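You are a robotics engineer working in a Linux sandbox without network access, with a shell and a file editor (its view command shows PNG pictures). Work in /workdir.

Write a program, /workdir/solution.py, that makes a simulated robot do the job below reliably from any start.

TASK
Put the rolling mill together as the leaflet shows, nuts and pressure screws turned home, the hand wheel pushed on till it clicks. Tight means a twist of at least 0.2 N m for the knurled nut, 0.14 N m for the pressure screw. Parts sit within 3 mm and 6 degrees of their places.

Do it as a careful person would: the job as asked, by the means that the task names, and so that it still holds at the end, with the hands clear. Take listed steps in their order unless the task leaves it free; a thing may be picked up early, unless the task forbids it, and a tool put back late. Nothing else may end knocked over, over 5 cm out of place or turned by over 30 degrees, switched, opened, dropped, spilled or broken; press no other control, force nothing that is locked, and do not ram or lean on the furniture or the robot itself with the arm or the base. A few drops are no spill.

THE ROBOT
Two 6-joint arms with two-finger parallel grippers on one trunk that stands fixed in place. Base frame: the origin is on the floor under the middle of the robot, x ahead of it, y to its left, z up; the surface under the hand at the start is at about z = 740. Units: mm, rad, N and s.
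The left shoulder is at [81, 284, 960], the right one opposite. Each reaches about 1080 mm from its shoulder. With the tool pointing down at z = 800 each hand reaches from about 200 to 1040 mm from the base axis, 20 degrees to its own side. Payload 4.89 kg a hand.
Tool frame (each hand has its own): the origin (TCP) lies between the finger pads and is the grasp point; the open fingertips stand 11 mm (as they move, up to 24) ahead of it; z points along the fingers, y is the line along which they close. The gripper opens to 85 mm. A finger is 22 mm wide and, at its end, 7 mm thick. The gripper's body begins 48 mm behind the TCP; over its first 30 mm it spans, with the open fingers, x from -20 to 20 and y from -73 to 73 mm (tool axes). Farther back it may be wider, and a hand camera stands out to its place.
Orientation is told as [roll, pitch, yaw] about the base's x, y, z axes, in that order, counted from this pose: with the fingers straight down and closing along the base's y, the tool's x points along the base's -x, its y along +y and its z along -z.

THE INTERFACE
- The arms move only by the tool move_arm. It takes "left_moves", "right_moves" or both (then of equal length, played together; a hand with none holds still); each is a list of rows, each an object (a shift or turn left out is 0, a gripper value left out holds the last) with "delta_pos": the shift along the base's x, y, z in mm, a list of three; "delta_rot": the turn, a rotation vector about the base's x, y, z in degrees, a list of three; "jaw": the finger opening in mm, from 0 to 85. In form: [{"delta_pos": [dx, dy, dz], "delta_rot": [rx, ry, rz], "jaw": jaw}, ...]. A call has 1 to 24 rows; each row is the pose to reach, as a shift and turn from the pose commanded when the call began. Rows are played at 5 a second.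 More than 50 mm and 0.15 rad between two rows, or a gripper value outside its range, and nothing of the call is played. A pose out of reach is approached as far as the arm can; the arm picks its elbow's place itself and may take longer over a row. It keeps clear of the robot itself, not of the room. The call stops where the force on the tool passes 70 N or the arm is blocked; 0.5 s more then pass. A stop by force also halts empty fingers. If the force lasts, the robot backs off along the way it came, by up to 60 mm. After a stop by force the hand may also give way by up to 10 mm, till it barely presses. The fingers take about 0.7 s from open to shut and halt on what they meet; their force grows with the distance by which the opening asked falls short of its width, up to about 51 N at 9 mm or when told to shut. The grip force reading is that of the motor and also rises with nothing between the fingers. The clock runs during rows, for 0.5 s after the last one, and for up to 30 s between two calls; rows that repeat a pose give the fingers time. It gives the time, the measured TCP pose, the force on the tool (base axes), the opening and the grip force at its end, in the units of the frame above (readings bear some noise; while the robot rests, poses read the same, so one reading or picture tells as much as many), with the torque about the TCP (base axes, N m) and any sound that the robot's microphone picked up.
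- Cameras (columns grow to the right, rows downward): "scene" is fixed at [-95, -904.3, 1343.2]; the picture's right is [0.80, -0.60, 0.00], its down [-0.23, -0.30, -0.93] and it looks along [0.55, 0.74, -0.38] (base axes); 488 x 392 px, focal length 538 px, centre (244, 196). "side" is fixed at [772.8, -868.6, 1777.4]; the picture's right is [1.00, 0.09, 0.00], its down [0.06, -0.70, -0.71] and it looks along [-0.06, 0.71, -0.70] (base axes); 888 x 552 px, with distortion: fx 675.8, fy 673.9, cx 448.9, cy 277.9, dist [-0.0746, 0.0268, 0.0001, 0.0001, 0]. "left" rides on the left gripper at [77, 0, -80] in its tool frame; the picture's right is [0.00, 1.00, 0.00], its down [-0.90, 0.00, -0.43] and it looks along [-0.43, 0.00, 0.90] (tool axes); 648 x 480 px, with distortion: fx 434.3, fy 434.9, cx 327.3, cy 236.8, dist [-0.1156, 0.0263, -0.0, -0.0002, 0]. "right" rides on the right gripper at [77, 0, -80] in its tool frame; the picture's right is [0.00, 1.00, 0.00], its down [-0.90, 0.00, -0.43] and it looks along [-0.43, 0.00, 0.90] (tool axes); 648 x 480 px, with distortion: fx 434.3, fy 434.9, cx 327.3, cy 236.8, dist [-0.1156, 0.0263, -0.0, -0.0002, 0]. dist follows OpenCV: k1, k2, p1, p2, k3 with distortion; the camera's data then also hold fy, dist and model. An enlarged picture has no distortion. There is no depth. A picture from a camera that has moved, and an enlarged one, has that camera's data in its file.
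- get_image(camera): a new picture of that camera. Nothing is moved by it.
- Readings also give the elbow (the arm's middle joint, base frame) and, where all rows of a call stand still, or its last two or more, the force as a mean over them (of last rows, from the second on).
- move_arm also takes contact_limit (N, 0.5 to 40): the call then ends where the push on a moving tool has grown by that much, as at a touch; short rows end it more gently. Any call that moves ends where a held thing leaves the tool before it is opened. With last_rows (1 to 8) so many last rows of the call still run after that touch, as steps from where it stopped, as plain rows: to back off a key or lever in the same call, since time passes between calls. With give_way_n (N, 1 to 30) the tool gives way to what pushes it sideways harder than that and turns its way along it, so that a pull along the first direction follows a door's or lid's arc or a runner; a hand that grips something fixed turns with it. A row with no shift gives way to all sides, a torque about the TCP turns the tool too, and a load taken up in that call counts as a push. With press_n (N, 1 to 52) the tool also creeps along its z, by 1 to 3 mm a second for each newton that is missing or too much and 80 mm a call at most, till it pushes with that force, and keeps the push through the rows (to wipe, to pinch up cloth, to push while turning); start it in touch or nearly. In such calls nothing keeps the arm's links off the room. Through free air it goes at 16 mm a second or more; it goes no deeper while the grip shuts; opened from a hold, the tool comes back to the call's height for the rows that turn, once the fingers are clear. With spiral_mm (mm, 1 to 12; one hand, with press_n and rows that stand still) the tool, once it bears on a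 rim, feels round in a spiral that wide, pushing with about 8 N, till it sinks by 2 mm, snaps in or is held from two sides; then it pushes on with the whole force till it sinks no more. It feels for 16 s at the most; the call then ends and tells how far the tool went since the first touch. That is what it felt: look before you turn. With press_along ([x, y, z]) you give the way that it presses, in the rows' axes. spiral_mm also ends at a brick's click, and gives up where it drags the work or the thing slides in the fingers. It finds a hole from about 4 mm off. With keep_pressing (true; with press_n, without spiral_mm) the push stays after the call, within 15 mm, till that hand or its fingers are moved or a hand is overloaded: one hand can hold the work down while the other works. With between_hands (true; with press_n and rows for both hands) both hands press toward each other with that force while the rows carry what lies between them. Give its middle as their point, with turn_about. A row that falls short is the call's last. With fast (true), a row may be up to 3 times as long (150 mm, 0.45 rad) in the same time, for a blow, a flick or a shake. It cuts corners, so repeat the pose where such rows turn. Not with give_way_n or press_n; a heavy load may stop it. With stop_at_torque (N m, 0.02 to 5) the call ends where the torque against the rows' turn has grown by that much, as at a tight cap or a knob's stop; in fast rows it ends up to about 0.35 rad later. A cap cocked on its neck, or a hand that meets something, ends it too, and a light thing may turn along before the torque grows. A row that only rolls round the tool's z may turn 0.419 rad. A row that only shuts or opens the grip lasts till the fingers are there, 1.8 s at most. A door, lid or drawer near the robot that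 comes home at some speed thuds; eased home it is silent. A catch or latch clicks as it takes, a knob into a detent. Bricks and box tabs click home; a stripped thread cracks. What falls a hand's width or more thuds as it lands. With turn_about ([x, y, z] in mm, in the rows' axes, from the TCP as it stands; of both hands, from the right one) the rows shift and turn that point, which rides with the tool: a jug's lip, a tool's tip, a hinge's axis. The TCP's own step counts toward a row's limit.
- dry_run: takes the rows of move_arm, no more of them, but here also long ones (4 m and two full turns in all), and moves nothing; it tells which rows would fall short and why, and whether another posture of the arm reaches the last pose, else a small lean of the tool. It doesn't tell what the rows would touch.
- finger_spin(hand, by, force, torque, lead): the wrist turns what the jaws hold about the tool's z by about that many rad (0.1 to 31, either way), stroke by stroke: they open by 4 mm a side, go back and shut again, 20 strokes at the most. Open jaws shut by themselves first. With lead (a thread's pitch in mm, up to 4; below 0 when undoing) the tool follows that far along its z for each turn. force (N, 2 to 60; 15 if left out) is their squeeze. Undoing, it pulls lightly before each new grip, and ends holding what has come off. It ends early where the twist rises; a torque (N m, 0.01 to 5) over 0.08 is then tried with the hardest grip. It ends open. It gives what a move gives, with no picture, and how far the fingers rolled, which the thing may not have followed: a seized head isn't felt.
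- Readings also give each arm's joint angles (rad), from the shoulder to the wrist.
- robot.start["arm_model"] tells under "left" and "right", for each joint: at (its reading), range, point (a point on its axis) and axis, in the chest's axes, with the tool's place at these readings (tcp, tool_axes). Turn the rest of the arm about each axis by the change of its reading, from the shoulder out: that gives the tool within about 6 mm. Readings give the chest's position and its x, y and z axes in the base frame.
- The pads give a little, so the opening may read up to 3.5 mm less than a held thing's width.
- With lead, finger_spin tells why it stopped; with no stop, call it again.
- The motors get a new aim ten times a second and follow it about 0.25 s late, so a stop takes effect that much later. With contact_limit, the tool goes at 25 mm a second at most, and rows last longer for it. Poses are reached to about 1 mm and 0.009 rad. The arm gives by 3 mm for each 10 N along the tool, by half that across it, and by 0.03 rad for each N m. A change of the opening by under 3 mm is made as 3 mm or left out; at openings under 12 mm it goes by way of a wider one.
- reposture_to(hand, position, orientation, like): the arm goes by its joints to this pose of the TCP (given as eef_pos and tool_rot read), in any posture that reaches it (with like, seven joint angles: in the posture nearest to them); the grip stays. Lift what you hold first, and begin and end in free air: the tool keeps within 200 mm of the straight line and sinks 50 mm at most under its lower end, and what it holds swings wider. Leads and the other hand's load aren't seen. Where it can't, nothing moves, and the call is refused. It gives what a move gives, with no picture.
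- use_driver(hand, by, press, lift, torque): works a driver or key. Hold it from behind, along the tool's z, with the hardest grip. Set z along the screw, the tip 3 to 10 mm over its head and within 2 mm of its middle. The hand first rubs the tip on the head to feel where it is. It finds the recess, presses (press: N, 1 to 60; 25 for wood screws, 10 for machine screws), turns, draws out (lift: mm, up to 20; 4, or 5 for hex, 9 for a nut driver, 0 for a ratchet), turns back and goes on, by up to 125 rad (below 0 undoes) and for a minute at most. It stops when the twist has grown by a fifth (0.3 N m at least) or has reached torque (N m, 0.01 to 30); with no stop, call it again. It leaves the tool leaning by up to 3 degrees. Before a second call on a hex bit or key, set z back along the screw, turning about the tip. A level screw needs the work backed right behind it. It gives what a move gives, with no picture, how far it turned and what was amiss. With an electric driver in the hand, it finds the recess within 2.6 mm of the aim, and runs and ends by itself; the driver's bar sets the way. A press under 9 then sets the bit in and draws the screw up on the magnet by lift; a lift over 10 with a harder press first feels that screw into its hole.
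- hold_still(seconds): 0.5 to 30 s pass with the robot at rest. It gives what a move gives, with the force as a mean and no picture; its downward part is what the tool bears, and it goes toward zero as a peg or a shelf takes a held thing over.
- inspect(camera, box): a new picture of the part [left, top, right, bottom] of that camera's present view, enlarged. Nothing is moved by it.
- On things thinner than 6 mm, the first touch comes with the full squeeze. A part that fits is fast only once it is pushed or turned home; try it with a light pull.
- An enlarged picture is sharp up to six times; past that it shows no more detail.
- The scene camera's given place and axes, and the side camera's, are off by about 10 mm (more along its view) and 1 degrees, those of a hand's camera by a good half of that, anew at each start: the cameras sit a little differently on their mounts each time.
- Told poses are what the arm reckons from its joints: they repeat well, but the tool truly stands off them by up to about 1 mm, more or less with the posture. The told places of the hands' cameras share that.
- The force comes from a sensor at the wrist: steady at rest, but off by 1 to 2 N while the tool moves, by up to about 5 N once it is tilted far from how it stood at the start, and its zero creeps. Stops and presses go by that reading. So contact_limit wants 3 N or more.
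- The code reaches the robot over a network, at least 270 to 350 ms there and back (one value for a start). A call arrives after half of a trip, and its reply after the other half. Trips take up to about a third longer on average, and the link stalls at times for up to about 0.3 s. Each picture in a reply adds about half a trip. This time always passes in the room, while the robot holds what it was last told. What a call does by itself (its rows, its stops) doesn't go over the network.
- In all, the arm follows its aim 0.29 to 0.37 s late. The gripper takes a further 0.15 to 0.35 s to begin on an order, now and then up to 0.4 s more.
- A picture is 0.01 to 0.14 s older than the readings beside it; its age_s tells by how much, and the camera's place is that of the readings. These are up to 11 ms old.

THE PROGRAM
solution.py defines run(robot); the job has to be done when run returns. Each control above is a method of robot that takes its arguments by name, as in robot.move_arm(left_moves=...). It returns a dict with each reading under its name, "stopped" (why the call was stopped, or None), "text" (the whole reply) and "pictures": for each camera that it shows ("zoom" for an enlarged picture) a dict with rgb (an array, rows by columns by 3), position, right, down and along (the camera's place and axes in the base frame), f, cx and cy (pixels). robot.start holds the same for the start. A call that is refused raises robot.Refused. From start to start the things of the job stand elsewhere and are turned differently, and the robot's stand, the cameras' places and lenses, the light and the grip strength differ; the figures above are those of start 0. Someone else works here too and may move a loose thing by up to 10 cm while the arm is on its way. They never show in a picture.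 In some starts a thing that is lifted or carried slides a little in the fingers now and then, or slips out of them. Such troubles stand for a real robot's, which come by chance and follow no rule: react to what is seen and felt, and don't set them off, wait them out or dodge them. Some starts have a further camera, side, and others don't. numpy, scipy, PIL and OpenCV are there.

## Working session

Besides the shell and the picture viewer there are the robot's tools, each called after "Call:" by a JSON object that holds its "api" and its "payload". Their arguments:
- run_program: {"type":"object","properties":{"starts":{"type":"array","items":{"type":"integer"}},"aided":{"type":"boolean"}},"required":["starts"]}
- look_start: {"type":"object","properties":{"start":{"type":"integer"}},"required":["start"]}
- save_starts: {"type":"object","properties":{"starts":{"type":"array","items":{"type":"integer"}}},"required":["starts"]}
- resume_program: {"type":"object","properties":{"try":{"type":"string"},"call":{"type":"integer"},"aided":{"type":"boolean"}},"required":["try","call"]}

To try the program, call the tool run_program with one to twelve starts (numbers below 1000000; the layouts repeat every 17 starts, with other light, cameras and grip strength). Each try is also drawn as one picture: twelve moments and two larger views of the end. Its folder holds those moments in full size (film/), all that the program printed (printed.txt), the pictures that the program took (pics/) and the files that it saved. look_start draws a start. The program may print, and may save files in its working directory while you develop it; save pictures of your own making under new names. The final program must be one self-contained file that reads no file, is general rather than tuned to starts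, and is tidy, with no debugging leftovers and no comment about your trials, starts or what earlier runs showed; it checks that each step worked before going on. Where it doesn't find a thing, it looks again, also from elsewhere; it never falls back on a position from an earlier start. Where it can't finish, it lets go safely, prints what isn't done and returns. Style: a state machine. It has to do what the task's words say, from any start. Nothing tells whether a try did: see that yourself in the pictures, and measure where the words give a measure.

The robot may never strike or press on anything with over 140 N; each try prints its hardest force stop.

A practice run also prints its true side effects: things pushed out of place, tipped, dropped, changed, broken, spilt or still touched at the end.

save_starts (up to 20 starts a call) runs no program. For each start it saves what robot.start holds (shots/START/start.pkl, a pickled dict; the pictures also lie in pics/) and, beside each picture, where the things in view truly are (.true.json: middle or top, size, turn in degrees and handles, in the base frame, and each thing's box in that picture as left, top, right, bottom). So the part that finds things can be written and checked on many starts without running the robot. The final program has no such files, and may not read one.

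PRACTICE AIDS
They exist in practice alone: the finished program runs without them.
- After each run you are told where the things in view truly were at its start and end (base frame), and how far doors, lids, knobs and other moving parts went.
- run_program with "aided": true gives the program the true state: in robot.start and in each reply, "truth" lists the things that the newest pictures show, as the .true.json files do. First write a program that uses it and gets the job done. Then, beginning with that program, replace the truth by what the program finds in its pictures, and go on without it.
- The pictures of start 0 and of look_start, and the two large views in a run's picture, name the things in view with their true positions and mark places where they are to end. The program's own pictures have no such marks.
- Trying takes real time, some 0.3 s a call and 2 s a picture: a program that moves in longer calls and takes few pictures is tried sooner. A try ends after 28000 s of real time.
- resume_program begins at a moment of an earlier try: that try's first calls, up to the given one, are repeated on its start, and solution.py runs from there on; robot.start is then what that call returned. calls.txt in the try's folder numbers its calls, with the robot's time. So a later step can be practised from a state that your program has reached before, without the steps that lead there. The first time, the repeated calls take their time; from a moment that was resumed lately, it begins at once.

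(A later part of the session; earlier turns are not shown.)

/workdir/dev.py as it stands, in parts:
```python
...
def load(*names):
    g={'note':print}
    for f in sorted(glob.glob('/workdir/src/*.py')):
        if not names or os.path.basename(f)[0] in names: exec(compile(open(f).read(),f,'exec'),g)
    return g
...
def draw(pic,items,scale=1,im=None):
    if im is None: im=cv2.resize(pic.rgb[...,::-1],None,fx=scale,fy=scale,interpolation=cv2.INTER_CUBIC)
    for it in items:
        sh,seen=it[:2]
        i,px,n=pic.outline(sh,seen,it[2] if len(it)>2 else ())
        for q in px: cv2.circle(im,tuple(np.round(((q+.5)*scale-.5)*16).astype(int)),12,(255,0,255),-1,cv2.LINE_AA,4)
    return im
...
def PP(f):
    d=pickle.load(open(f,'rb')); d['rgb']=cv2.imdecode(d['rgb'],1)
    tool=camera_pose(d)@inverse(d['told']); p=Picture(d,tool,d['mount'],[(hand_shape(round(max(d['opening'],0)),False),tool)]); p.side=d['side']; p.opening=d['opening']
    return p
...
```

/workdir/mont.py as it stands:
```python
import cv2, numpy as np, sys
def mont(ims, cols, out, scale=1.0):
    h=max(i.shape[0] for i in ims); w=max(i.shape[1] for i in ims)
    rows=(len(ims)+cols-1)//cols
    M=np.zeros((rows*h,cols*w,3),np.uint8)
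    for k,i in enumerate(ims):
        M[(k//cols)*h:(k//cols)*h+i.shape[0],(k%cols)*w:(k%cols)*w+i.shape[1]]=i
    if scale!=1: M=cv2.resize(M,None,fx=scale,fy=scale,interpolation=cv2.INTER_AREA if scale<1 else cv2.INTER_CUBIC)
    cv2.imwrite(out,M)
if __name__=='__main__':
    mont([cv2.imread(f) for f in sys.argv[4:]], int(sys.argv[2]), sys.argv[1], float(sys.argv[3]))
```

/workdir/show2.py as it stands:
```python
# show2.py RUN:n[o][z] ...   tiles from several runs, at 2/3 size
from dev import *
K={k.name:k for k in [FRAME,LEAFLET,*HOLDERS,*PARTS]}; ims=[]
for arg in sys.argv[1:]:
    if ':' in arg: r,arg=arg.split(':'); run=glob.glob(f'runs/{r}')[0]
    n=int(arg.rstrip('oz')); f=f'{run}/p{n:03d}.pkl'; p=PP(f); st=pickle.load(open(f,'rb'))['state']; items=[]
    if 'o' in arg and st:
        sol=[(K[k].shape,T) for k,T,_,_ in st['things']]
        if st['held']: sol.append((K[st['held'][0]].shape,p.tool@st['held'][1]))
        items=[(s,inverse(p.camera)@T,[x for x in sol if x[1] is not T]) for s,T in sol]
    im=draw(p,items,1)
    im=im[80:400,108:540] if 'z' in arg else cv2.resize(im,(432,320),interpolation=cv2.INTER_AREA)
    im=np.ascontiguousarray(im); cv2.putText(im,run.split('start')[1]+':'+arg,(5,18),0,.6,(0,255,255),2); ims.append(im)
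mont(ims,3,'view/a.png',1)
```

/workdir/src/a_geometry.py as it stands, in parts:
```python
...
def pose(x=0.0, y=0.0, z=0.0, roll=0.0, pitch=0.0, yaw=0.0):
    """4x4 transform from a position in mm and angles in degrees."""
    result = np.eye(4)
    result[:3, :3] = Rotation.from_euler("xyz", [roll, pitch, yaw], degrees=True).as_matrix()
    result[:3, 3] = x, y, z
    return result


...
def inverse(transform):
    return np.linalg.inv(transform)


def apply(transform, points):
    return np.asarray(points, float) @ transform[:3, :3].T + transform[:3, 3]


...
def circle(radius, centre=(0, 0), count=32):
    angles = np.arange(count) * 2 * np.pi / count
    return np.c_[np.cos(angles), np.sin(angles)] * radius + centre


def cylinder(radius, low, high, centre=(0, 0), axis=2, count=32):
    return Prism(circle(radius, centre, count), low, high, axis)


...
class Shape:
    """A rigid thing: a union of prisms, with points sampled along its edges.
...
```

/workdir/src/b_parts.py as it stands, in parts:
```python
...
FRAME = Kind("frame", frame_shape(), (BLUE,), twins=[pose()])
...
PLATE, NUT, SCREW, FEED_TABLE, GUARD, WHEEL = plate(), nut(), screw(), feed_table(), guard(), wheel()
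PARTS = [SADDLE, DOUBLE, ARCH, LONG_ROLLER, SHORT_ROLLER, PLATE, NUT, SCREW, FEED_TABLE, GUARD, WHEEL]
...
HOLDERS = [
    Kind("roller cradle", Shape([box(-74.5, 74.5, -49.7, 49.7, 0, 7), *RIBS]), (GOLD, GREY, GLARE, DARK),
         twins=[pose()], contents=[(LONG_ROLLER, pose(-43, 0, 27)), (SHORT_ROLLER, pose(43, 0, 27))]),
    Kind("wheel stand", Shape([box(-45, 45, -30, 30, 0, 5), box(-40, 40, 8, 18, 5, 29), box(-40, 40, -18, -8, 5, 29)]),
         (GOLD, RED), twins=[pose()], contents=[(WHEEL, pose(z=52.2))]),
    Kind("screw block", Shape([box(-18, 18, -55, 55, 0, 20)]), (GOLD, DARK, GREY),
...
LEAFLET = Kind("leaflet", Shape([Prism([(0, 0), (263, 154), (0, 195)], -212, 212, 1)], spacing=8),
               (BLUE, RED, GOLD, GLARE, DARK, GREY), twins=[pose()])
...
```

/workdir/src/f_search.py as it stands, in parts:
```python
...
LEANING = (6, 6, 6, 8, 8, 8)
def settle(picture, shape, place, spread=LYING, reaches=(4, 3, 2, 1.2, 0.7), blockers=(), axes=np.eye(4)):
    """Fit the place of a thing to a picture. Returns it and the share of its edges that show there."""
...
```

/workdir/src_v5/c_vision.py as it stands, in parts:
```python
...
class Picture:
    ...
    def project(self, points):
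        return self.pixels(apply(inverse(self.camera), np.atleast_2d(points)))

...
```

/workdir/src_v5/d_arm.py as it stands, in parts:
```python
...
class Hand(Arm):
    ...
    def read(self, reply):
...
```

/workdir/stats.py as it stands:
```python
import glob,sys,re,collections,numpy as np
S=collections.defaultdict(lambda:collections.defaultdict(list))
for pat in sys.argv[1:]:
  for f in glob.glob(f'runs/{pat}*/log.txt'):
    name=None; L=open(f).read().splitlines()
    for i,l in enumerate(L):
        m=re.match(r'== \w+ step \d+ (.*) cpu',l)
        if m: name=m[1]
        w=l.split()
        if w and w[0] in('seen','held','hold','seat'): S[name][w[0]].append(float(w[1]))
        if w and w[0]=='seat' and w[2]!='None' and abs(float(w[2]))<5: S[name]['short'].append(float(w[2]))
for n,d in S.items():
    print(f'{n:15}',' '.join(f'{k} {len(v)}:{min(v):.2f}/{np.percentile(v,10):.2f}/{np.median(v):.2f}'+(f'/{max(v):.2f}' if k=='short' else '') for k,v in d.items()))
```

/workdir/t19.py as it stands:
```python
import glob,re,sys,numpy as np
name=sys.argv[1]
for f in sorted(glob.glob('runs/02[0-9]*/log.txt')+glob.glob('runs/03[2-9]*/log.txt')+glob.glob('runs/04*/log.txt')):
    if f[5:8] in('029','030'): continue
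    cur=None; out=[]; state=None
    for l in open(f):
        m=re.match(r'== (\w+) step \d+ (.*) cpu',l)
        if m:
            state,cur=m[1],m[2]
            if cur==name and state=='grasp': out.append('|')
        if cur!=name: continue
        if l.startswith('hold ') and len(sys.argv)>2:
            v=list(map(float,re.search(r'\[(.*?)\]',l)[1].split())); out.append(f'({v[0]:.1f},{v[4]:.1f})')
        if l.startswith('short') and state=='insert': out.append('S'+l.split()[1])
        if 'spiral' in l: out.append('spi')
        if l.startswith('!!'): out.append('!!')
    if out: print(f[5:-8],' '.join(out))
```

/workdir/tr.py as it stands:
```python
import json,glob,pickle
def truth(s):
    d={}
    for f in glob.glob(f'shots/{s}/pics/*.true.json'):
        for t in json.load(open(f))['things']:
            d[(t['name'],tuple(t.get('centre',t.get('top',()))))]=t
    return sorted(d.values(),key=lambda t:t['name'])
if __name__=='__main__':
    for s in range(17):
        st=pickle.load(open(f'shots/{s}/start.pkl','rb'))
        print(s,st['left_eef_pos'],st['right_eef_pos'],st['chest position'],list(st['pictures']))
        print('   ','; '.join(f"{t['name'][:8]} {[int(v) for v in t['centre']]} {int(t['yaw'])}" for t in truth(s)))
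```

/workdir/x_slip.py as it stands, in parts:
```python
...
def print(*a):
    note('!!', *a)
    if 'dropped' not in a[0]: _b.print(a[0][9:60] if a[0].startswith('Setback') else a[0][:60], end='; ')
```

```bash
cd /workdir && export OMP_NUM_THREADS=1 && n=$(grep -n 'choose step 18' runs/032_start105/log.txt | head -1 | cut -d: -f1); sed -n "$n,$((n+95))p" runs/032_start105/log.txt | cut -c1-170; python3 show2.py 032_start105:135o 136o 137o 138o 138 139o 139 140o 141
```

```text
== choose step 18 gear guard cpu 72
plan left gear guard [383.43 337.71 799.01] tilt 0.23 skew 0 w 55.6 goal None
== approach step 18 gear guard cpu 73
  #416 t=1912 move l7 [70] -> [385.  336.7 913.8] F[-0.4 -0.5  0.5] w70.5 g0.1 
  [p134 left]
seen 0.67 [ 0.8   0.41 -0.62 -0.07  0.29 -0.01]
== grasp step 18 gear guard cpu 73
  #418 t=1916 move l7 contact=5.0 -> [385.7 337.5 853.5] F[-0.6 -0.1  0.2] w70.5 g0.0 
  #419 t=1918 move l1 [0] -> [385.7 337.6 853.6] F[-0.5 -0.3  0.5] w55.9 g52.6 
  [p135 left]
held 0.81 [-0.31  0.18 -0.33  0.04 -0.01  0.07] [ 0.02  0.02  0.03 -0.01  0.03 -0.02]
  #421 t=1920 move l3  -> [386.1 337.2 893.5] F[-0.1 -0.4 -1.4] w55.9 g52.4 
== carry step 18 gear guard cpu 73
  #422 t=1926 move l18  -> [ 550.9  187.1 1053.8] F[-0.2  0.1 -1.3] w55.9 g52.3 
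== align step 18 gear guard cpu 73
  [p136 left]
hold 0.95 [-0.06 -0.16 -0.27  0.1  -0.11  0.07]
error [-1.05 -1.65 -0.66  0.09  0.09  0.04]
  #424 t=1929 move l1 contact=5.0 -> [ 550.2  184.9 1053.4] F[ 0.   0.2 -0.7] w55.9 g52.5 
  [p137 left]
hold 0.95 [-0.06 -0.16 -0.27  0.1  -0.1   0.06]
error [-0.2   0.38 -0.32  0.08  0.12  0.01]
  #426 t=1937 move l18 contact=5.0 -> [550.5 185.1 883.2] F[-0.6 -0.3 -1. ] w55.9 g52.0 
  [p138 left]
hold 0.84 [ 35.6   -0.36 -16.75   0.26  15.7   -0.24]
== withdraw step 18 gear guard cpu 74
  #428 t=1942 move l18  -> [ 549.7  185.2 1052.9] F[-0.2  0.  -1.3] w55.9 g52.2 
== carry step 18 gear guard cpu 74
!! Setback: the gear guard can't be fitted as it is held
== recover step 18 gear guard cpu 74
== put_back step 18 gear guard cpu 74
== put_down step 18 gear guard cpu 74
  #429 t=1948 move l24  -> [ 456.8  -76.2 1073.7] F[-0.7 -0.1 -1.2] w55.9 g53.2 
  #430 t=1951 move l7  -> [449.  -87.2 883.9] F[-0.6 -0.4 -1. ] w55.9 g52.7 
  [p139 left]
hold 0.49 [-29.47   1.48  14.63  -1.01 -12.3    0.09]
  #432 t=1953 move l3 contact=5.0 -> [442.7 -80.7 877.6] F[-0.5 -0.5 -0.9] w55.9 g52.3 
  #433 t=1955 move l6 contact=5.0 -> [443.3 -81.  860.3] F[-0.7 -0.5  0.9] w55.9 g53.0 STOP stopped in row 6 (left hand): the force on the tool changed by as much as was 
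!! Setback: the gear guard did not reach the table
== recover step 18 gear guard cpu 74
== put_back step 18 gear guard cpu 74
== put_down step 18 gear guard cpu 74
  #434 t=1961 move l24  -> [392.1 339.4 921.8] F[-0.5 -0.5 -0.7] w55.9 g52.8 
  #435 t=1962 move l1  -> [385.2 338.2 891.9] F[ 0.2 -0.5 -0.7] w55.9 g52.7 
  [p140 left]
hold 0.85 [-2.82 -1.24  7.79  0.8  -1.94  0.3 ]
  #437 t=1964 move l1 contact=5.0 -> [385.9 337.6 884.2] F[-0.2  0.1 -0.1] w55.9 g52.7 
  #438 t=1966 move l6 contact=5.0 -> [387.  337.8 875.3] F[-0.1 -0.2  4.5] w59.5 g1.5 STOP stopped in row 5 (left hand): the force on the tool changed by as much as was a
!! Setback: the gear guard did not reach the table
== recover step 18 gear guard cpu 74
== put_back step 18 gear guard cpu 74
== put_down step 18 gear guard cpu 74
  #439 t=1968 move l24  -> [398.  338.6 924.3] F[-0.3 -0.4 -0.1] w0.0 g41.4 STOP stopped in row 2 (left hand): the held thing left the tool; the commanded pose is now the
!! Setback: the left arm was stopped on its way: stopped in row 2 (left hand): the held thing left the tool; the commanded pose is now the measured one
== recover step 18 gear guard cpu 75
== search step 18 gear guard cpu 75
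  #440 t=1970 move l4 [85] -> [313.  337.8 976.2] F[-0.2  0.3  0.1] w85.3 g0.0 
  [p141 left]
lacking [] [[377.0, 339.0, 750.0]]
== choose step 18 gear guard cpu 76
plan left gear guard [383.53 339.39 799.03] tilt 0.18 skew 0 w 55.6 goal None
== approach step 18 gear guard cpu 78
  #442 t=1976 move l4 [70] -> [385.6 338.5 914.4] F[-0.6 -0.1 -0.1] w70.5 g0.0 
  [p142 left]
seen 0.67 [ 0.5   0.22 -0.83 -0.05  0.15 -0.16]
== grasp step 18 gear guard cpu 78
  #444 t=1980 move l7 contact=5.0 -> [386.2 338.3 854.4] F[-0.5 -0.3  0.5] w70.5 g0.0 
  #445 t=1982 move l1 [0] -> [386.2 338.3 854.5] F[-0.6 -0.1  0.3] w55.9 g52.2 
  [p143 left]
held 0.81 [ 0.18 -0.41 -0.05 -0.02 -0.02  0.07] [ 0.02  0.01  0.01 -0.01  0.02  0.  ]
  #447 t=1984 move l3  -> [386.  338.4 894.2] F[-0.2 -0.3 -1.3] w55.9 g52.6 
== carry step 18 gear guard cpu 78
  #448 t=1989 move l18  -> [ 550.3  187.2 1053.7] F[-0.4  0.2 -0.7] w55.9 g51.8 
== align step 18 gear guard cpu 78
  [p144 left]
hold 0.95 [-0.04 -0.15 -0.22  0.09 -0.09  0.1 ]
error [-0.18 -1.81  0.64 -0.07  0.07  0.14]
  #450 t=1991 move l1 contact=5.0 -> [ 550.7  185.9 1053.8] F[-0.3 -0.3 -0.6] w55.9 g52.2 
  [p145 left]
hold 0.94 [-0.03 -0.15 -0.23  0.09 -0.09  0.1 ]
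error [-0.59 -0.55  0.28 -0.08  0.05  0.17]
  #452 t=1999 move l17 contact=5.0 -> [550.5 185.8 883.8] F[-0.5 -0.1 -0.8] w55.9 g52.1 
  [p146 left]
hold 0.0 [ 0.  0.  0. -0. -0.  0.]
error [-0.16  1.77  0.23 -0.06  0.07  0.16]
  #454 t=2001 move l1 contact=5.0 -> [550.4 188.  883.8] F[-0.3 -0.4 -1.1] w55.9 g52.1 
  [p147 left]
hold 0.0 [-0.  0.  0.  0. -0. -0.]
error [ 0.14 -0.53  0.48 -0.07  0.07  0.16]
== insert step 18 gear guard cpu 79
  #456 t=2004 move l4 contact=7.0 -> [550.2 188.  878.4] F[-0.6 -0.4  0.1] w55.9 g52.2 STOP stopped in row 4 (left hand): the force on the tool changed by as much as was 
short 9.17
  #457 t=2009 move l8 press_n=12 press_a=[ 0.  0. -1.] spiral_=4 -> [551.2 186.3 868.6] F[-0.7  0.4  1. ] w55.9 g52.7 STOP stopped in row 8 (left hand): it sank and bears
     TEXT the left tool went since the first touch: [0.9, -1.7, -9.7] | stopped in row 8 (left hand): it sank and bears again, or is held from two sides; the commanded po
  #458 t=2010 move l1  -> [551.1 186.5 872.3] F[-0.4 -0.1 -1.2] w55.9 g52.5 
  #459 t=2012 move l2 contact=7.0 -> [550.9 186.3 868.6] F[-1.1  0.2  1.5] w55.9 g52.0 
```

View /workdir/view/a.png

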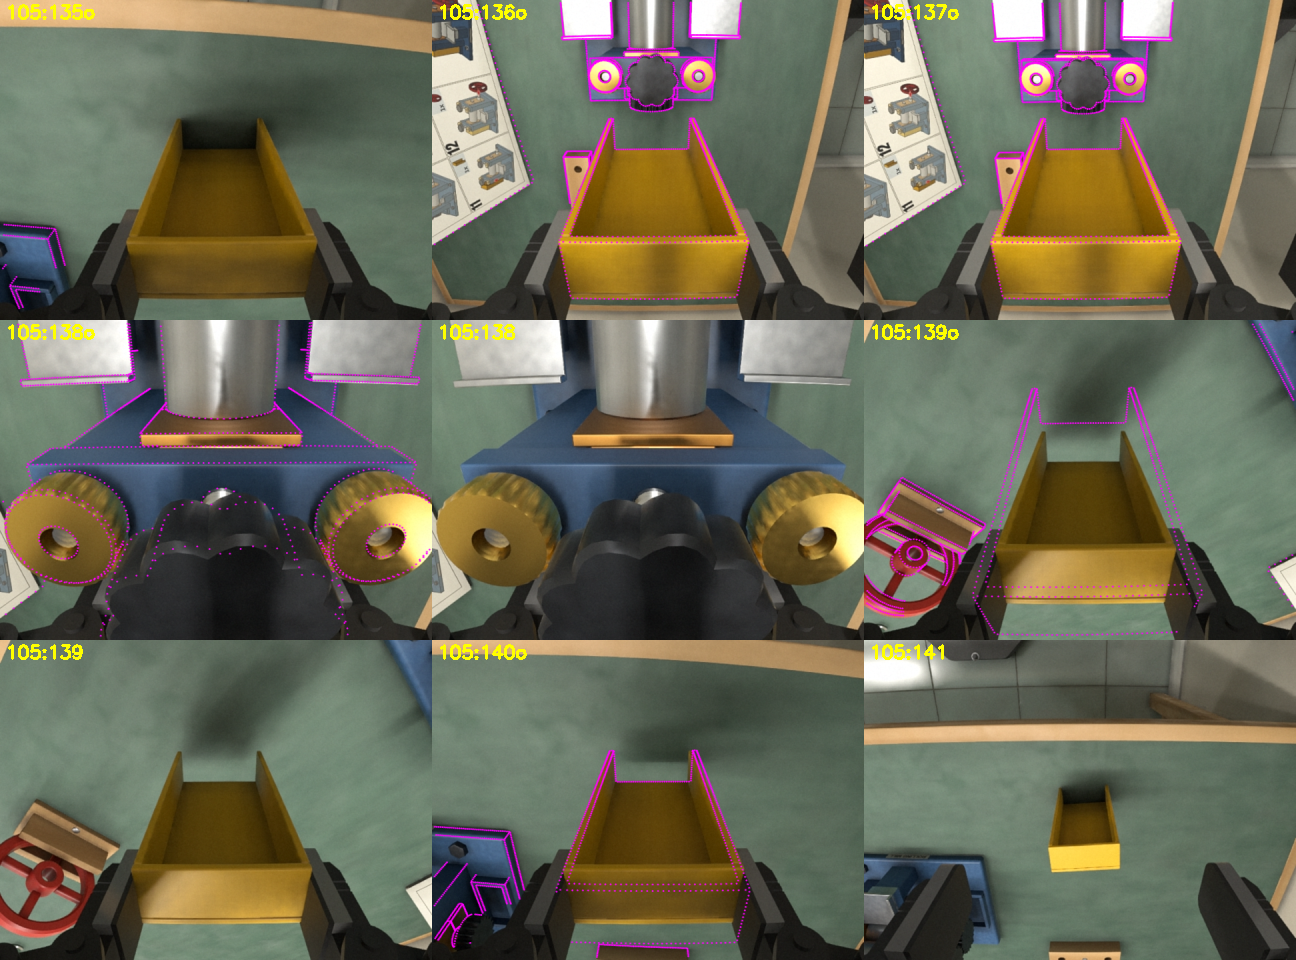

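```bash
cd /workdir && export OMP_NUM_THREADS=1 && n=$(grep -n 'choose step 19' runs/032_start116/log.txt | head -1 | cut -d: -f1); sed -n "$n,$((n+130))p" runs/032_start116/log.txt | cut -c1-200
```

```text
== choose step 19 hand wheel cpu 66
plan left hand wheel [ 430.92 -288.84  791.7 ] tilt 0.05 skew 0 w 14 goal None
== approach step 19 hand wheel cpu 67
  #435 t=2036 move l24 [28] -> [ 430.3 -285.9  904.8] F[1.  1.1 0.1] w27.5 g0.1 
  [p143 left]
seen 0.66 [-4.21  0.09  0.07 -0.06 -0.   -0.12]
== grasp step 19 hand wheel cpu 68
  #437 t=2040 move l6 contact=5.0 -> [ 425.7 -284.9  845.5] F[1.4 1.1 0.3] w27.5 g0.0 
  #438 t=2042 move l1 [0] -> [ 425.8 -284.9  845.6] F[1.2 0.9 0.6] w14.1 g60.1 
  [p144 left]
held 0.77 [-0.05 -0.11  0.1  -0.08 -0.    0.14] [-0.29  0.07 -0.63 -0.12  0.19 -0.02]
  #440 t=2045 move l3  -> [ 426.3 -285.   885.3] F[ 0.8  1.1 -3.4] w14.1 g59.7 
== carry step 19 hand wheel cpu 68
  #441 t=2052 move l24  -> [ 654.5 -195.7  978.7] F[ 0.4  1.1 -3. ] w14.1 g59.8 
  #442 t=2055 move l11  -> [503.1 -24.4 828.4] F[ 0.5  0.7 -3.1] w14.1 g60.3 
== align step 19 hand wheel cpu 69
  [p145 left]
hold 0.76 [-0.62 -0.07 -0.45 -0.01  0.19  0.01]
error [-0.34 -0.15 -1.82 -0.28 -0.39 -0.02]
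  #444 t=2057 move l1 contact=5.0 -> [502.5 -24.1 825.9] F[-0.5  1.6 -2.7] w14.1 g59.9 
  [p146 left]
hold 0.78 [ 0.05 -0.04 -0.04  0.04  0.31  0.03]
error [ 0.14 -0.59  1.14 -0.05 -0.2   0.05]
  #446 t=2058 move l1 contact=5.0 -> [503.  -19.3 826.4] F[-0.6  0.9 -3.4] w14.1 g59.5 
  [p147 left]
hold 0.78 [ 0.1  -0.03  0.02  0.04  0.36  0.01]
error [ 1.37  0.16 -0.56 -0.06 -0.19 -0.02]
  #448 t=2060 move l1 contact=5.0 -> [504.3 -19.  825.6] F[ 0.2  0.8 -3.5] w14.1 g59.4 
  [p148 left]
hold 0.79 [ 0.04 -0.03 -0.11  0.04  0.28  0.01]
error [-0.38 -0.47  0.62 -0.06 -0.2   0.12]
  #450 t=2062 move l1 contact=5.0 -> [504.3 -19.  825.6] F[-0.2  1.4 -3.7] w14.1 g59.9 
  [p149 left]
hold 0.77 [ 0.04 -0.03 -0.11  0.04  0.31 -0.01]
error [-0.29 -0.38  0.41 -0.06 -0.2   0.07]
== insert step 19 hand wheel cpu 70
  #452 t=2065 move l6 contact=7.0 -> [504.7  -3.2 827.6] F[-1.   2.8  0.2] w14.1 g59.8 STOP stopped in row 6 (left hand): the force on the tool changed by as much as was asked; the c
short 7.19
== release step 19 hand wheel cpu 70
  #453 t=2067 move l1 [22] -> [504.4  -3.8 825.8] F[-0.4  1.5 -0.5] w22.4 g0.0 
  #454 t=2068 move l2  -> [460.7  -3.2 850.5] F[ 0.6  1.5 -1. ] w22.4 g0.1 
== verify step 19 hand wheel cpu 70
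  #455 t=2072 move l13 [85] -> [476.    7.1 972. ] F[0.6 0.8 0. ] w85.1 g0.1 
  [p150 left]
seat 0.09 7.04
  #457 t=2076 move l8 [85] -> [523.  -23.6 924.3] F[ 0.5  1.  -0.2] w85.1 g0.0 
  [p151 left]
seat 0.09 7.04
  #459 t=2079 move l7 [85] -> [556.5 -33.3 924.5] F[0.8 0.8 0.2] w85.1 g0.0 
  [p152 left]
seat 0.09 7.04
!! Setback: the hand wheel is not in its seat
== recover step 19 hand wheel cpu 72
== search step 19 hand wheel cpu 72
  #461 t=2084 move l17  -> [ 328.7  399.3 1149.9] F[1.4 1.3 0. ] w85.1 g0.0 
  #462 t=2087 move r10 [85] -> [ 354.3 -287.5  976.3] F[ 0.3  0.1 -1. ] w85.1 g0.1 
  [p153 right]
lacking ['hand wheel'] [[519.0, -4.0, 750.0]]
  #464 t=2092 move r9 [85] -> [485.2 -32.  976.2] F[ 0.1  0.  -1.3] w85.1 g0.0 
  [p154 right]
lacking [] [[519.0, -4.0, 750.0], [463.0, 91.0, 750.0]]
== choose step 19 hand wheel cpu 75
plan right hand wheel [512.43  -6.73 786.59] tilt 30.0 skew 0 w 14 goal None
== approach step 19 hand wheel cpu 76
  #466 t=2101 move r24 [28] -> [456.4   2.5 955.5] F[ 1.6  0.  -1.6] w28.5 g0.0 
  #467 t=2103 move r4 [28] -> [452.2   4.4 892.5] F[ 1.8  0.2 -1.2] w28.5 g0.0 
  [p155 right]
seen 0.72 [-0.35  0.02 -0.09  0.03 -0.    0.19]
== grasp step 19 hand wheel cpu 77
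  #469 t=2107 move r6 contact=5.0 -> [481.8   0.7 840.7] F[ 1.5 -0.1 -1.6] w28.5 g0.1 
  #470 t=2109 move r1 [0] -> [481.8   0.7 840.6] F[ 1.5 -0.2 -1.1] w14.1 g59.3 
  [p156 right]
held 0.84 [-0.01 -0.11 -0.17  0.   -0.    0.14] [-0.16 -0.08  0.39  0.05  0.07  0.06]
  #472 t=2111 move r3  -> [481.6   0.4 880.8] F[ 2.   0.  -4.6] w14.1 g60.0 
== carry step 19 hand wheel cpu 77
  #473 t=2120 move r24  -> [ 499.2   95.6 1171.7] F[ 3.7  0.5 -4.2] w14.1 g59.6 
  #474 t=2124 move r14  -> [501.9 -24.4 841.5] F[ 3.4  0.5 -3.5] w14.1 g59.3 
== align step 19 hand wheel cpu 80
  [p157 right]
hold 0.8 [ 0.06  0.05  0.63 -0.14 -0.04  0.11]
error [ 0.31 -0.07 -0.78  0.15 -0.35  0.15]
  #476 t=2126 move r1 contact=5.0 -> [502.  -19.5 840.1] F[ 3.3  0.7 -4.1] w14.1 g59.6 
  [p158 right]
hold 0.79 [-0.18  0.05  0.45 -0.11  0.07  0.06]
error [-0.53 -0.84  2.15 -0.   -0.17 -0.35]
  #478 t=2128 move r1 contact=5.0 -> [501.1 -20.1 841.8] F[ 3.1  0.1 -3.7] w14.1 g60.0 
  [p159 right]
hold 0.79 [ 0.29  0.06  0.81 -0.17 -0.31  0.12]
error [-0.25 -0.23 -0.23 -0.2   0.12 -0.32]
== insert step 19 hand wheel cpu 81
  #480 t=2131 move r6 contact=7.0 -> [502.    2.  841.7] F[ 2.3 -0.7 -3.8] w14.1 g60.1 STOP stopped in row 6 (right hand): the force on the tool changed by as much as was asked; the 
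short 1.29
== release step 19 hand wheel cpu 81
  #481 t=2132 move r1 [22] -> [502.    2.  841.8] F[ 2.7 -0.1 -1.2] w21.8 g0.1 
  #482 t=2134 move r3  -> [464.    2.4 874.3] F[ 3.6  0.4 -1.5] w21.8 g0.2 
== verify step 19 hand wheel cpu 81
  #483 t=2137 move r8 [85] -> [476.1   7.5 973.4] F[ 0.8  0.2 -1.6] w84.8 g0.1 
  [p160 right]
seat 0.64 1.53
== push_home step 19 hand wheel cpu 83
  #485 t=2144 move r18  -> [ 289.1 -559.5 1151. ] F[ 0.2  0.  -0.7] w84.8 g0.0 
  #486 t=2149 move l19 [13] -> [549.6 -46.2 838.6] F[ 0.5 -0.3  0.5] w13.1 g0.0 
  #487 t=2151 move l3 contact=5.0 -> [549.4 -29.2 814.2] F[ 1.  -0.5  1.1] w13.1 g0.0 
  #488 t=2153 move l4 contact=5.0 -> [549.7 -25.5 814.8] F[ 0.3 -0.6  0.1] w13.1 g0.1 STOP stopped in row 4 (left hand): the force on the tool changed by as much as was asked; the c
  #489 t=2155 move l8 press_n=20 press_a=[-0.  1.  0.] -> [548.9 -24.7 815.3] F[  0.5 -19.7  -2.9] w13.1 g0.1 
  #490 t=2158 move l8 press_n=35 press_a=[-0.  1.  0.] -> [548.9 -23.6 815.5] F[  3.4 -35.7  -4.2] w13.4 g1.1  heard: snap
  #491 t=2160 move l3  -> [549.  -24.3 814.6] F[ 0.4 -1.7  1. ] w13.1 g0.1 
  #492 t=2161 move l1  -> [550.1 -28.  814. ] F[0.8 0.2 0.3] w13.1 g0.0 
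  #493 t=2162 move l2  -> [550.1 -45.5 838.3] F[ 1.4 -0.2 -0.3] w13.1 g0.0 
== verify step 19 hand wheel cpu 84
  #494 t=2167 move l15 [85] -> [476.9   7.2 971.7] F[ 1.2  0.8 -0.2] w85.1 g0.0 
  [p161 left]
seat 0.63 -0.14
== review step 20  cpu 85
  #496 t=2170 move l6 [85] -> [606.3  99.9 941. ] F[0.2 0.2 0.1] w85.1 g0.1 
  [p162 left]
seat 0.77 -0.67
  #498 t=2173 move l6 [85] -> [446.5  99.5 935.3] F[0.8 0.8 0. ] w85.1 g0.0 
  [p163 left]
seat 0.78 1.37
  #500 t=2176 move l6 [85] -> [514.3 205.7 935.7] F[ 0.7  0.8 -0.1] w85.1 g0.0 
  [p164 left]
seat 0.89 -0.34
== finish step 20  cpu 86
  #502 t=2180 move l10  -> [ 329.7  399.6 1149.6] F[ 1.9  1.  -0.2] w85.1 g0.1 
!! The rolling mill is put together.
```

```bash
cd /workdir && for k in 'hand wheel' 'gear guard' 'feed table' 'bridge plate' 'arch bearing' 'double bearing' 'saddle bearing' 'long roller' 'short roller'; do echo "$k: $(python3 t19.py "$k" | cut -d' ' -f2- | tr -d '|' | sed 's/!!//g' | tr '\n' ' ' | tr -s ' ' | tr -d S)"; done; python3 stats.py 026 032
```

```text
hand wheel:  2.06 1.3 17.25 spi -0.45 1.91 1.11 1.83 0.7 15.62 spi -0.28 1.87 1.34 1.74 1.61 15.27 spi -0.53 16.64 spi -1.06 1.5 0.76 7.19 1.29 17.17 spi -0.63 
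gear guard:  7.89 spi -1.61 8.03 spi -1.07 -0.69 -0.7 -0.8 8.72 spi -1.64 -0.72 9.34 spi -0.78 8.8 spi -1.56 -1.03 9.67 spi -0.67 -0.79 9.17 spi -1.09 9.13 spi -0.84 -1.1 9.15 spi -1.52 -0.91 -0.91 
feed table:  -1.08 0.76 -0.83 0.95 -0.27 0.77 -0.54 -0.39 -0.01 0.17 -0.98 0.9 -0.47 -1.19 -1.37 0.25 0.19 0.1 -1.0 -0.13 -0.31 -0.06 -0.71 1.42 -1.42 0.3 -0.57 0.18 0.31 0.69 -0.95 0.52 -0.39 -0.52 -0.51 0.72 -0.66 1.45 
bridge plate:  -0.07 -1.03 -0.39 -0.24 -0.15 -0.48 -0.5 -0.43 -0.47 -0.02 -0.55 -0.25 -0.84 -0.16 -0.13 -0.46 -0.57 -0.72 -0.0 -0.47 -0.56 -0.41 -0.2 -0.15 -0.25 -0.55 -0.3 0.11 -0.69 -0.71 -0.34 -0.32 -0.45 -0.09 -0.23 -0.17 -0.35 -0.45 -0.74 -0.32 -0.27 -0.15 -0.43 -0.45 -0.21 
arch bearing:  0.14 -0.05 0.28 1.02 -0.07 0.12 -0.09 0.08 1.51 0.02 -0.29 -0.26 -0.13 0.15 0.13 0.03 0.13 0.09 0.22 0.23 -0.53 0.31 1.14 -0.06 0.48 -0.13 -0.23 -0.14 1.07 -0.63 -0.1 -0.29 -0.18 -0.19 1.03 0.04 0.08 -0.01 -0.2 0.16 -0.14 0.14 -0.16 0.13 -0.32 -0.15 
double bearing:  0.13 -0.08 -0.11 -0.38 0.05 0.01 0.11 0.27 0.08 -0.01 0.47 0.13 -0.08 -0.18 -0.17 -0.03 0.27 0.44 0.02 -0.0 0.51 0.31 -0.07 0.24 -0.2 -0.12 -0.35 -0.26 -0.02 -0.05 0.53 0.1 0.14 -0.18 0.1 0.18 0.12 0.35 0.52 0.13 0.35 0.12 -0.0 0.06 0.39 -0.3 0.07 0.49 0.52 0.08 0.42 
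saddle bearing:  11.63 90.74 spi 11.8 11.91 11.77 10.84 10.95 10.49 11.32 10.61 12.6 11.73 7.64 11.67 12.08 6.94 11.41 12.09 11.27 12.15 7.13 12.31 11.5 10.75 11.84 10.78 10.59 12.34 10.79 11.8 10.74 10.7 12.88 12.22 12.0 12.31 11.2 12.11 10.32 11.62 11.16 10.86 10.52 11.64 12.0 11.79 10.86 10.69 8.21 10.81 11.76 10.74 11.18 11.18 11.05 11.99 
long roller:  -0.27 -2.34 0.24 -0.07 -0.17 -1.4 1.52 -1.88 -0.42 0.09 0.45 -1.7 -0.08 -0.53 -0.03 -0.5 1.7 -0.27 -0.13 -1.48 1.97 0.37 -0.63 1.41 -0.25 1.84 1.03 
short roller:  -0.0 -0.08 -0.04 0.87 0.06 0.34 0.21 1.43 0.04 -0.69 0.03 -0.32 0.08 0.24 0.03 -0.02 0.1 -0.15 0.16 -0.25 0.1 0.36 0.33 
saddle bearing  seen 47:0.00/0.75/0.78 held 42:0.44/0.73/0.78 hold 88:0.50/0.77/0.80 seat 36:0.73/0.74/0.76 short 36:-0.37/-0.23/0.11/0.80
long roller     seen 18:0.54/0.57/0.60 held 18:0.59/0.60/0.63 hold 53:0.67/0.71/0.76 seat 21:0.59/0.62/0.67 short 21:0.05/0.28/0.98/2.42
double bearing  seen 44:0.64/0.72/0.80 held 44:0.69/0.76/0.80 hold 88:0.70/0.76/0.78 seat 35:0.65/0.69/0.75 short 35:-0.18/0.20/0.60/0.96
short roller    seen 17:0.50/0.53/0.59 held 17:0.47/0.56/0.67 hold 40:0.60/0.67/0.75 seat 17:0.55/0.57/0.64 short 17:-0.10/0.44/0.89/1.89
arch bearing    seen 40:0.72/0.77/0.83 held 40:0.77/0.81/0.84 hold 81:0.75/0.79/0.83 seat 34:0.65/0.73/0.81 short 34:-0.45/0.01/0.26/0.59
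bridge plate    seen 44:0.82/0.85/0.90 held 43:0.80/0.82/0.84 hold 83:0.76/0.80/0.84 seat 34:0.74/0.75/0.78 short 34:-1.30/-0.95/-0.34/0.92
knurled nut     seen 73:0.55/0.66/0.73 held 73:0.66/0.69/0.79 hold 173:0.67/0.72/0.77 seat 134:0.60/0.67/0.75 short 92:0.51/1.04/1.35/3.22
pressure screw  seen 34:0.58/0.59/0.64 held 34:0.06/0.55/0.64 hold 88:0.58/0.63/0.68 seat 66:0.02/0.02/0.68 short 40:-1.71/-1.47/-0.94/1.54
feed table      seen 37:0.54/0.68/0.76 held 37:0.72/0.77/0.80 hold 92:0.69/0.75/0.81 seat 34:0.72/0.73/0.81 short 34:-2.11/-0.99/0.83/2.58
gear guard      seen 19:0.61/0.67/0.89 held 19:0.75/0.79/0.91 hold 64:0.00/0.32/0.93 seat 16:0.82/0.84/0.89 short 16:-0.94/-0.72/-0.07/0.97
hand wheel      seen 18:0.56/0.57/0.62 held 18:0.62/0.64/0.70 hold 50:0.70/0.73/0.77 seat 39:0.09/0.56/0.64 short 36:-0.72/-0.13/1.27/3.32
                seat 50:0.72/0.76/0.82 short 50:-3.15/-0.90/0.29/2.47
```

```bash
cd /workdir && export OMP_NUM_THREADS=1 && cat > t20.py <<'EOF'
from dev import *
K={k.name:k for k in [FRAME,LEAFLET,*HOLDERS,*PARTS]}; ims=[]
for r,n in (('030_start3',159),('030_start14',205),('030_start14',191),('030_start9',266)):
    f=f'runs/{r}/p{n:03d}.pkl'; p=PP(f); st=pickle.load(open(f,'rb'))['state']
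    c=[T for k,T,l,_ in st['things'] if k=='pressure screw' and l and T[2,2]<0.9][0]
    T,s=settle(p,SCREW.shape,c,LEANING); u=p.project(apply(T,SCREW.shape.centre))[0].astype(int)
    for items in ([],[(SCREW.shape,inverse(p.camera)@T,[])]):
        im=draw(p,items,3); x,y=np.clip(u*3-210,0,(648*3-420,480*3-420)); ims.append(np.ascontiguousarray(im[y:y+420,x:x+420]))
mont(ims,4,'view/a.png',.75)
EOF
python3 t20.py
```

```text
(no output)
```

View /workdir/view/a.png

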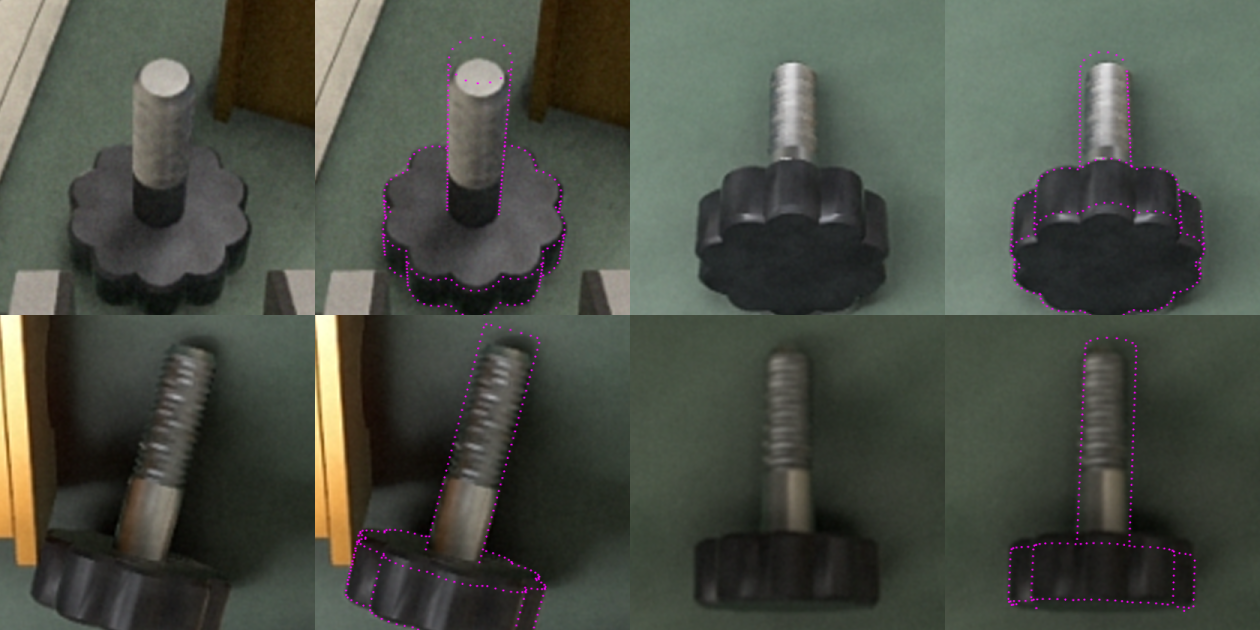

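```bash
cd /workdir && export OMP_NUM_THREADS=1 && sed -n 20,70p dev.py; cat > t21.py <<'EOF'
from dev import *
import re
K={k.name:k for k in [FRAME,LEAFLET,*HOLDERS,*PARTS]}
data=[]
for r,n in (('030_start3',159),('030_start14',205),('030_start14',191),('030_start9',266),('030_start14',203),('030_start14',200),('030_start9',268)):
    f=f'runs/{r}/p{n:03d}.pkl'; p=PP(f); st=pickle.load(open(f,'rb'))['state']
    c=[T for k,T,l,_ in st['things'] if k=='pressure screw' and l and T[2,2]<0.9][0]
    data.append(('lie',p,settle(p,SCREW.shape,c,LEANING)[0],[]))
for run in sorted(glob.glob('runs/032_*')):
    state=None; L=open(run+'/log.txt').read().splitlines()
    for i,l in enumerate(L):
        m=re.match(r'== (\w+) step (\d+) (.*) cpu',l)
        if m: state=m[1],int(m[2])
        m=re.match(r'  \[p(\d+)',l)
        if m and state[1]==15 and state[0] in('align','verify'):
            f=f'{run}/p{m[1]}.pkl'; p=PP(f); st=pickle.load(open(f,'rb'))['state']; sol=[(K[k].shape,T) for k,T,_,_ in st['things']]
            if state[0]=='align' and L[i-1].startswith('=='): data.append(('held',p,p.tool@st['held'][1],sol))
            if state[0]=='verify' and float(L[i+1].split()[1])>.5:
                c=max((settle(p,SCREW.shape,st['things'][0][1]@pose(0,-52,134.5,yaw=y),(1,1,3,.5,.5,8),blockers=sol) for y in(0,12,24)),key=lambda a:a[1])[0]
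                data.append(('seat',p,c,sol))
def build(z0,r,hb,lr,lc):
    lobes=[cylinder(lr,hb,51.2,c,count=12) for c in circle(lc,count=10)]
    return Shape([cylinder(r,z0,hb,count=16),cylinder(13,hb,51.2,count=10),*lobes],spacing=1.2)
def score(d):
    sh=build(*d); out={}
    for tag,p,T,sol in data: out.setdefault(tag,[]).append(settle(p,sh,T,(2,2,2,3,3,3),(2,1.2,.7,.5),sol)[1])
    return {k:round(float(np.mean(v)),3) for k,v in out.items()}
d=np.array([3.,4.5,41.4,5.5,12.3]); print(len(data),score([0,5,41.4,5.5,12.3]))
for rep in range(2):
  for i,steps in enumerate(([-1.5,-.75,0,.75,1.5],[-.5,-.25,0,.25,.5],[-2,-1,-.5,0,.5],[-.5,0,.5],[-.5,0,.5])):
    res=[]
    for s in steps:
        e=d.copy(); e[i]+=s
        if i==3: e[4]-=s
        sc=score(e); res.append((sum(sc.values()),e,sc))
    _,d,sc=max(res,key=lambda a:a[0]); print(d,sc,[round(a[0],3) for a in res],flush=True)
EOF
python3 t21.py
```

```text
    return p
def draw(pic,items,scale=1,im=None):
    if im is None: im=cv2.resize(pic.rgb[...,::-1],None,fx=scale,fy=scale,interpolation=cv2.INTER_CUBIC)
    for it in items:
        sh,seen=it[:2]
        i,px,n=pic.outline(sh,seen,it[2] if len(it)>2 else ())
        for q in px: cv2.circle(im,tuple(np.round(((q+.5)*scale-.5)*16).astype(int)),12,(255,0,255),-1,cv2.LINE_AA,4)
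    return im
def fitdims(build,dims,free,pics,places,spread,reaches,blockers=lambda k:()):
    """joint fit of poses and dimensions"""
    dims=dict(dims); spread=np.r_[spread,[2.0]*len(free)]; n=len(spread)-len(free); x=np.zeros(n)
    for reach in reaches:
        sh=build(**dims); seen=places(x); nud=[places(x+.01*r) for r in np.eye(n)]
        dP=[]
        for f in free:
            e=build(**{**dims,f:dims[f]+.01}).edges[sh.index]; dP.append(e[:,0]+sh.share[:,None]*(e[:,1]-e[:,0]))
        A=[];g=[];w=[];W=[];sup=[]
        for k,p in enumerate(pics):
            i,px,nm=p.outline(sh,seen[k],blockers(k)); pts=sh.points[i]
            if len(i)<5: sup.append(0); continue
            sc=p.focal[0]/np.median(apply(seen[k],pts)[:,2]); wd=max(reach*sc,1.5)
            o,c=p.edge_offsets(px,nm,wd)
            J=[((p.pixels(apply(q[k],pts))-px)*nm).sum(1) for q in nud]+[((p.pixels(apply(seen[k],q[i]))-px)*nm).sum(1) for q in dP]
            A.append(np.array(J).T*100*spread); g.append(o); w.append(c/(1+.5*wd)**2); W.append(np.full(len(i),wd)); sup.append(np.mean(c*(np.abs(o)<max(.5*sc,1.2))))
        A=np.vstack(A); g,w,W=map(np.concatenate,(g,w,W)); st=np.zeros(len(spread))
        for t in (1,.6,.4,.3):
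            r=w/(1+((g-A@st)/(t*W))**2)**2; N=A.T@(A*r[:,None])+np.eye(len(st)); st=np.linalg.solve(N,A.T@(r*g)-np.r_[x,np.zeros(len(free))]/spread)
        st*=spread; x=x+st[:n]
        for f,d in zip(free,st[n:]): dims[f]+=d
    sd=np.sqrt(np.diag(np.linalg.inv(N)))*spread
    print('support',np.round(sup,2)); print(', '.join(f'{f}={dims[f]:.2f}({s:.2f})' for f,s in zip(free,sd[n:])))
    return x,dims
np.set_printoptions(precision=2,suppress=True,linewidth=200)

def PP(f):
    d=pickle.load(open(f,'rb')); d['rgb']=cv2.imdecode(d['rgb'],1)
    tool=camera_pose(d)@inverse(d['told']); p=Picture(d,tool,d['mount'],[(hand_shape(round(max(d['opening'],0)),False),tool)]); p.side=d['side']; p.opening=d['opening']
    return p
from tr import truth
KINDS={k.name:k for k in PARTS}
def truepose(t):
    k=KINDS[t['name']]; yaw=t['yaw']+(90 if 'roller' not in t['name'] else 0)
    if 'short' in t['name']: yaw=0
    return k,pose(*t['centre'],yaw=yaw)@pose(*-k.shape.centre)
def trueframe(s):
    lr=[t for t in truth(s%17) if t['name']=='long roller'][0]['centre']; return pose(round((lr[0]-7)/50)*50,round((lr[1]+290)/50)*50,740)

class FakeRobot: pass
ALLK={k.name:k for k in [FRAME,LEAFLET,*HOLDERS,*PARTS]}
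def loadjob(f):
    d=pickle.load(open(f,'rb')); d=d.get('state',d)
28 {'lie': 0.492, 'held': 0.655, 'seat': 0.53}
[ 3.   4.5 41.4  5.5 12.3] {'lie': 0.533, 'held': 0.675, 'seat': 0.526} [1.729, 1.723, 1.734, 1.733, 1.722]
[ 3.   4.5 41.4  5.5 12.3] {'lie': 0.533, 'held': 0.675, 'seat': 0.526} [1.671, 1.691, 1.734, 1.73, 1.714]
[ 3.   4.5 40.9  5.5 12.3] {'lie': 0.564, 'held': 0.684, 'seat': 0.529} [1.753, 1.739, 1.777, 1.734, 1.717]
[ 3.   4.5 40.9  6.  11.8] {'lie': 0.562, 'held': 0.692, 'seat': 0.535} [1.72, 1.777, 1.789]
[ 3.   4.5 40.9  6.  11.8] {'lie': 0.562, 'held': 0.692, 'seat': 0.535} [1.767, 1.789, 1.652]
[ 3.75  4.5  40.9   6.   11.8 ] {'lie': 0.571, 'held': 0.698, 'seat': 0.533} [1.783, 1.778, 1.789, 1.802, 1.791]
[ 3.75  4.5  40.9   6.   11.8 ] {'lie': 0.571, 'held': 0.698, 'seat': 0.533} [1.719, 1.748, 1.802, 1.795, 1.762]
[ 3.75  4.5  40.9   6.   11.8 ] {'lie': 0.571, 'held': 0.698, 'seat': 0.533} [1.611, 1.729, 1.747, 1.802, 1.752]
[ 3.75  4.5  40.9   6.5  11.3 ] {'lie': 0.561, 'held': 0.721, 'seat': 0.544} [1.786, 1.802, 1.826]
[ 3.75  4.5  40.9   6.5  11.3 ] {'lie': 0.561, 'held': 0.721, 'seat': 0.544} [1.762, 1.826, 1.659]
```

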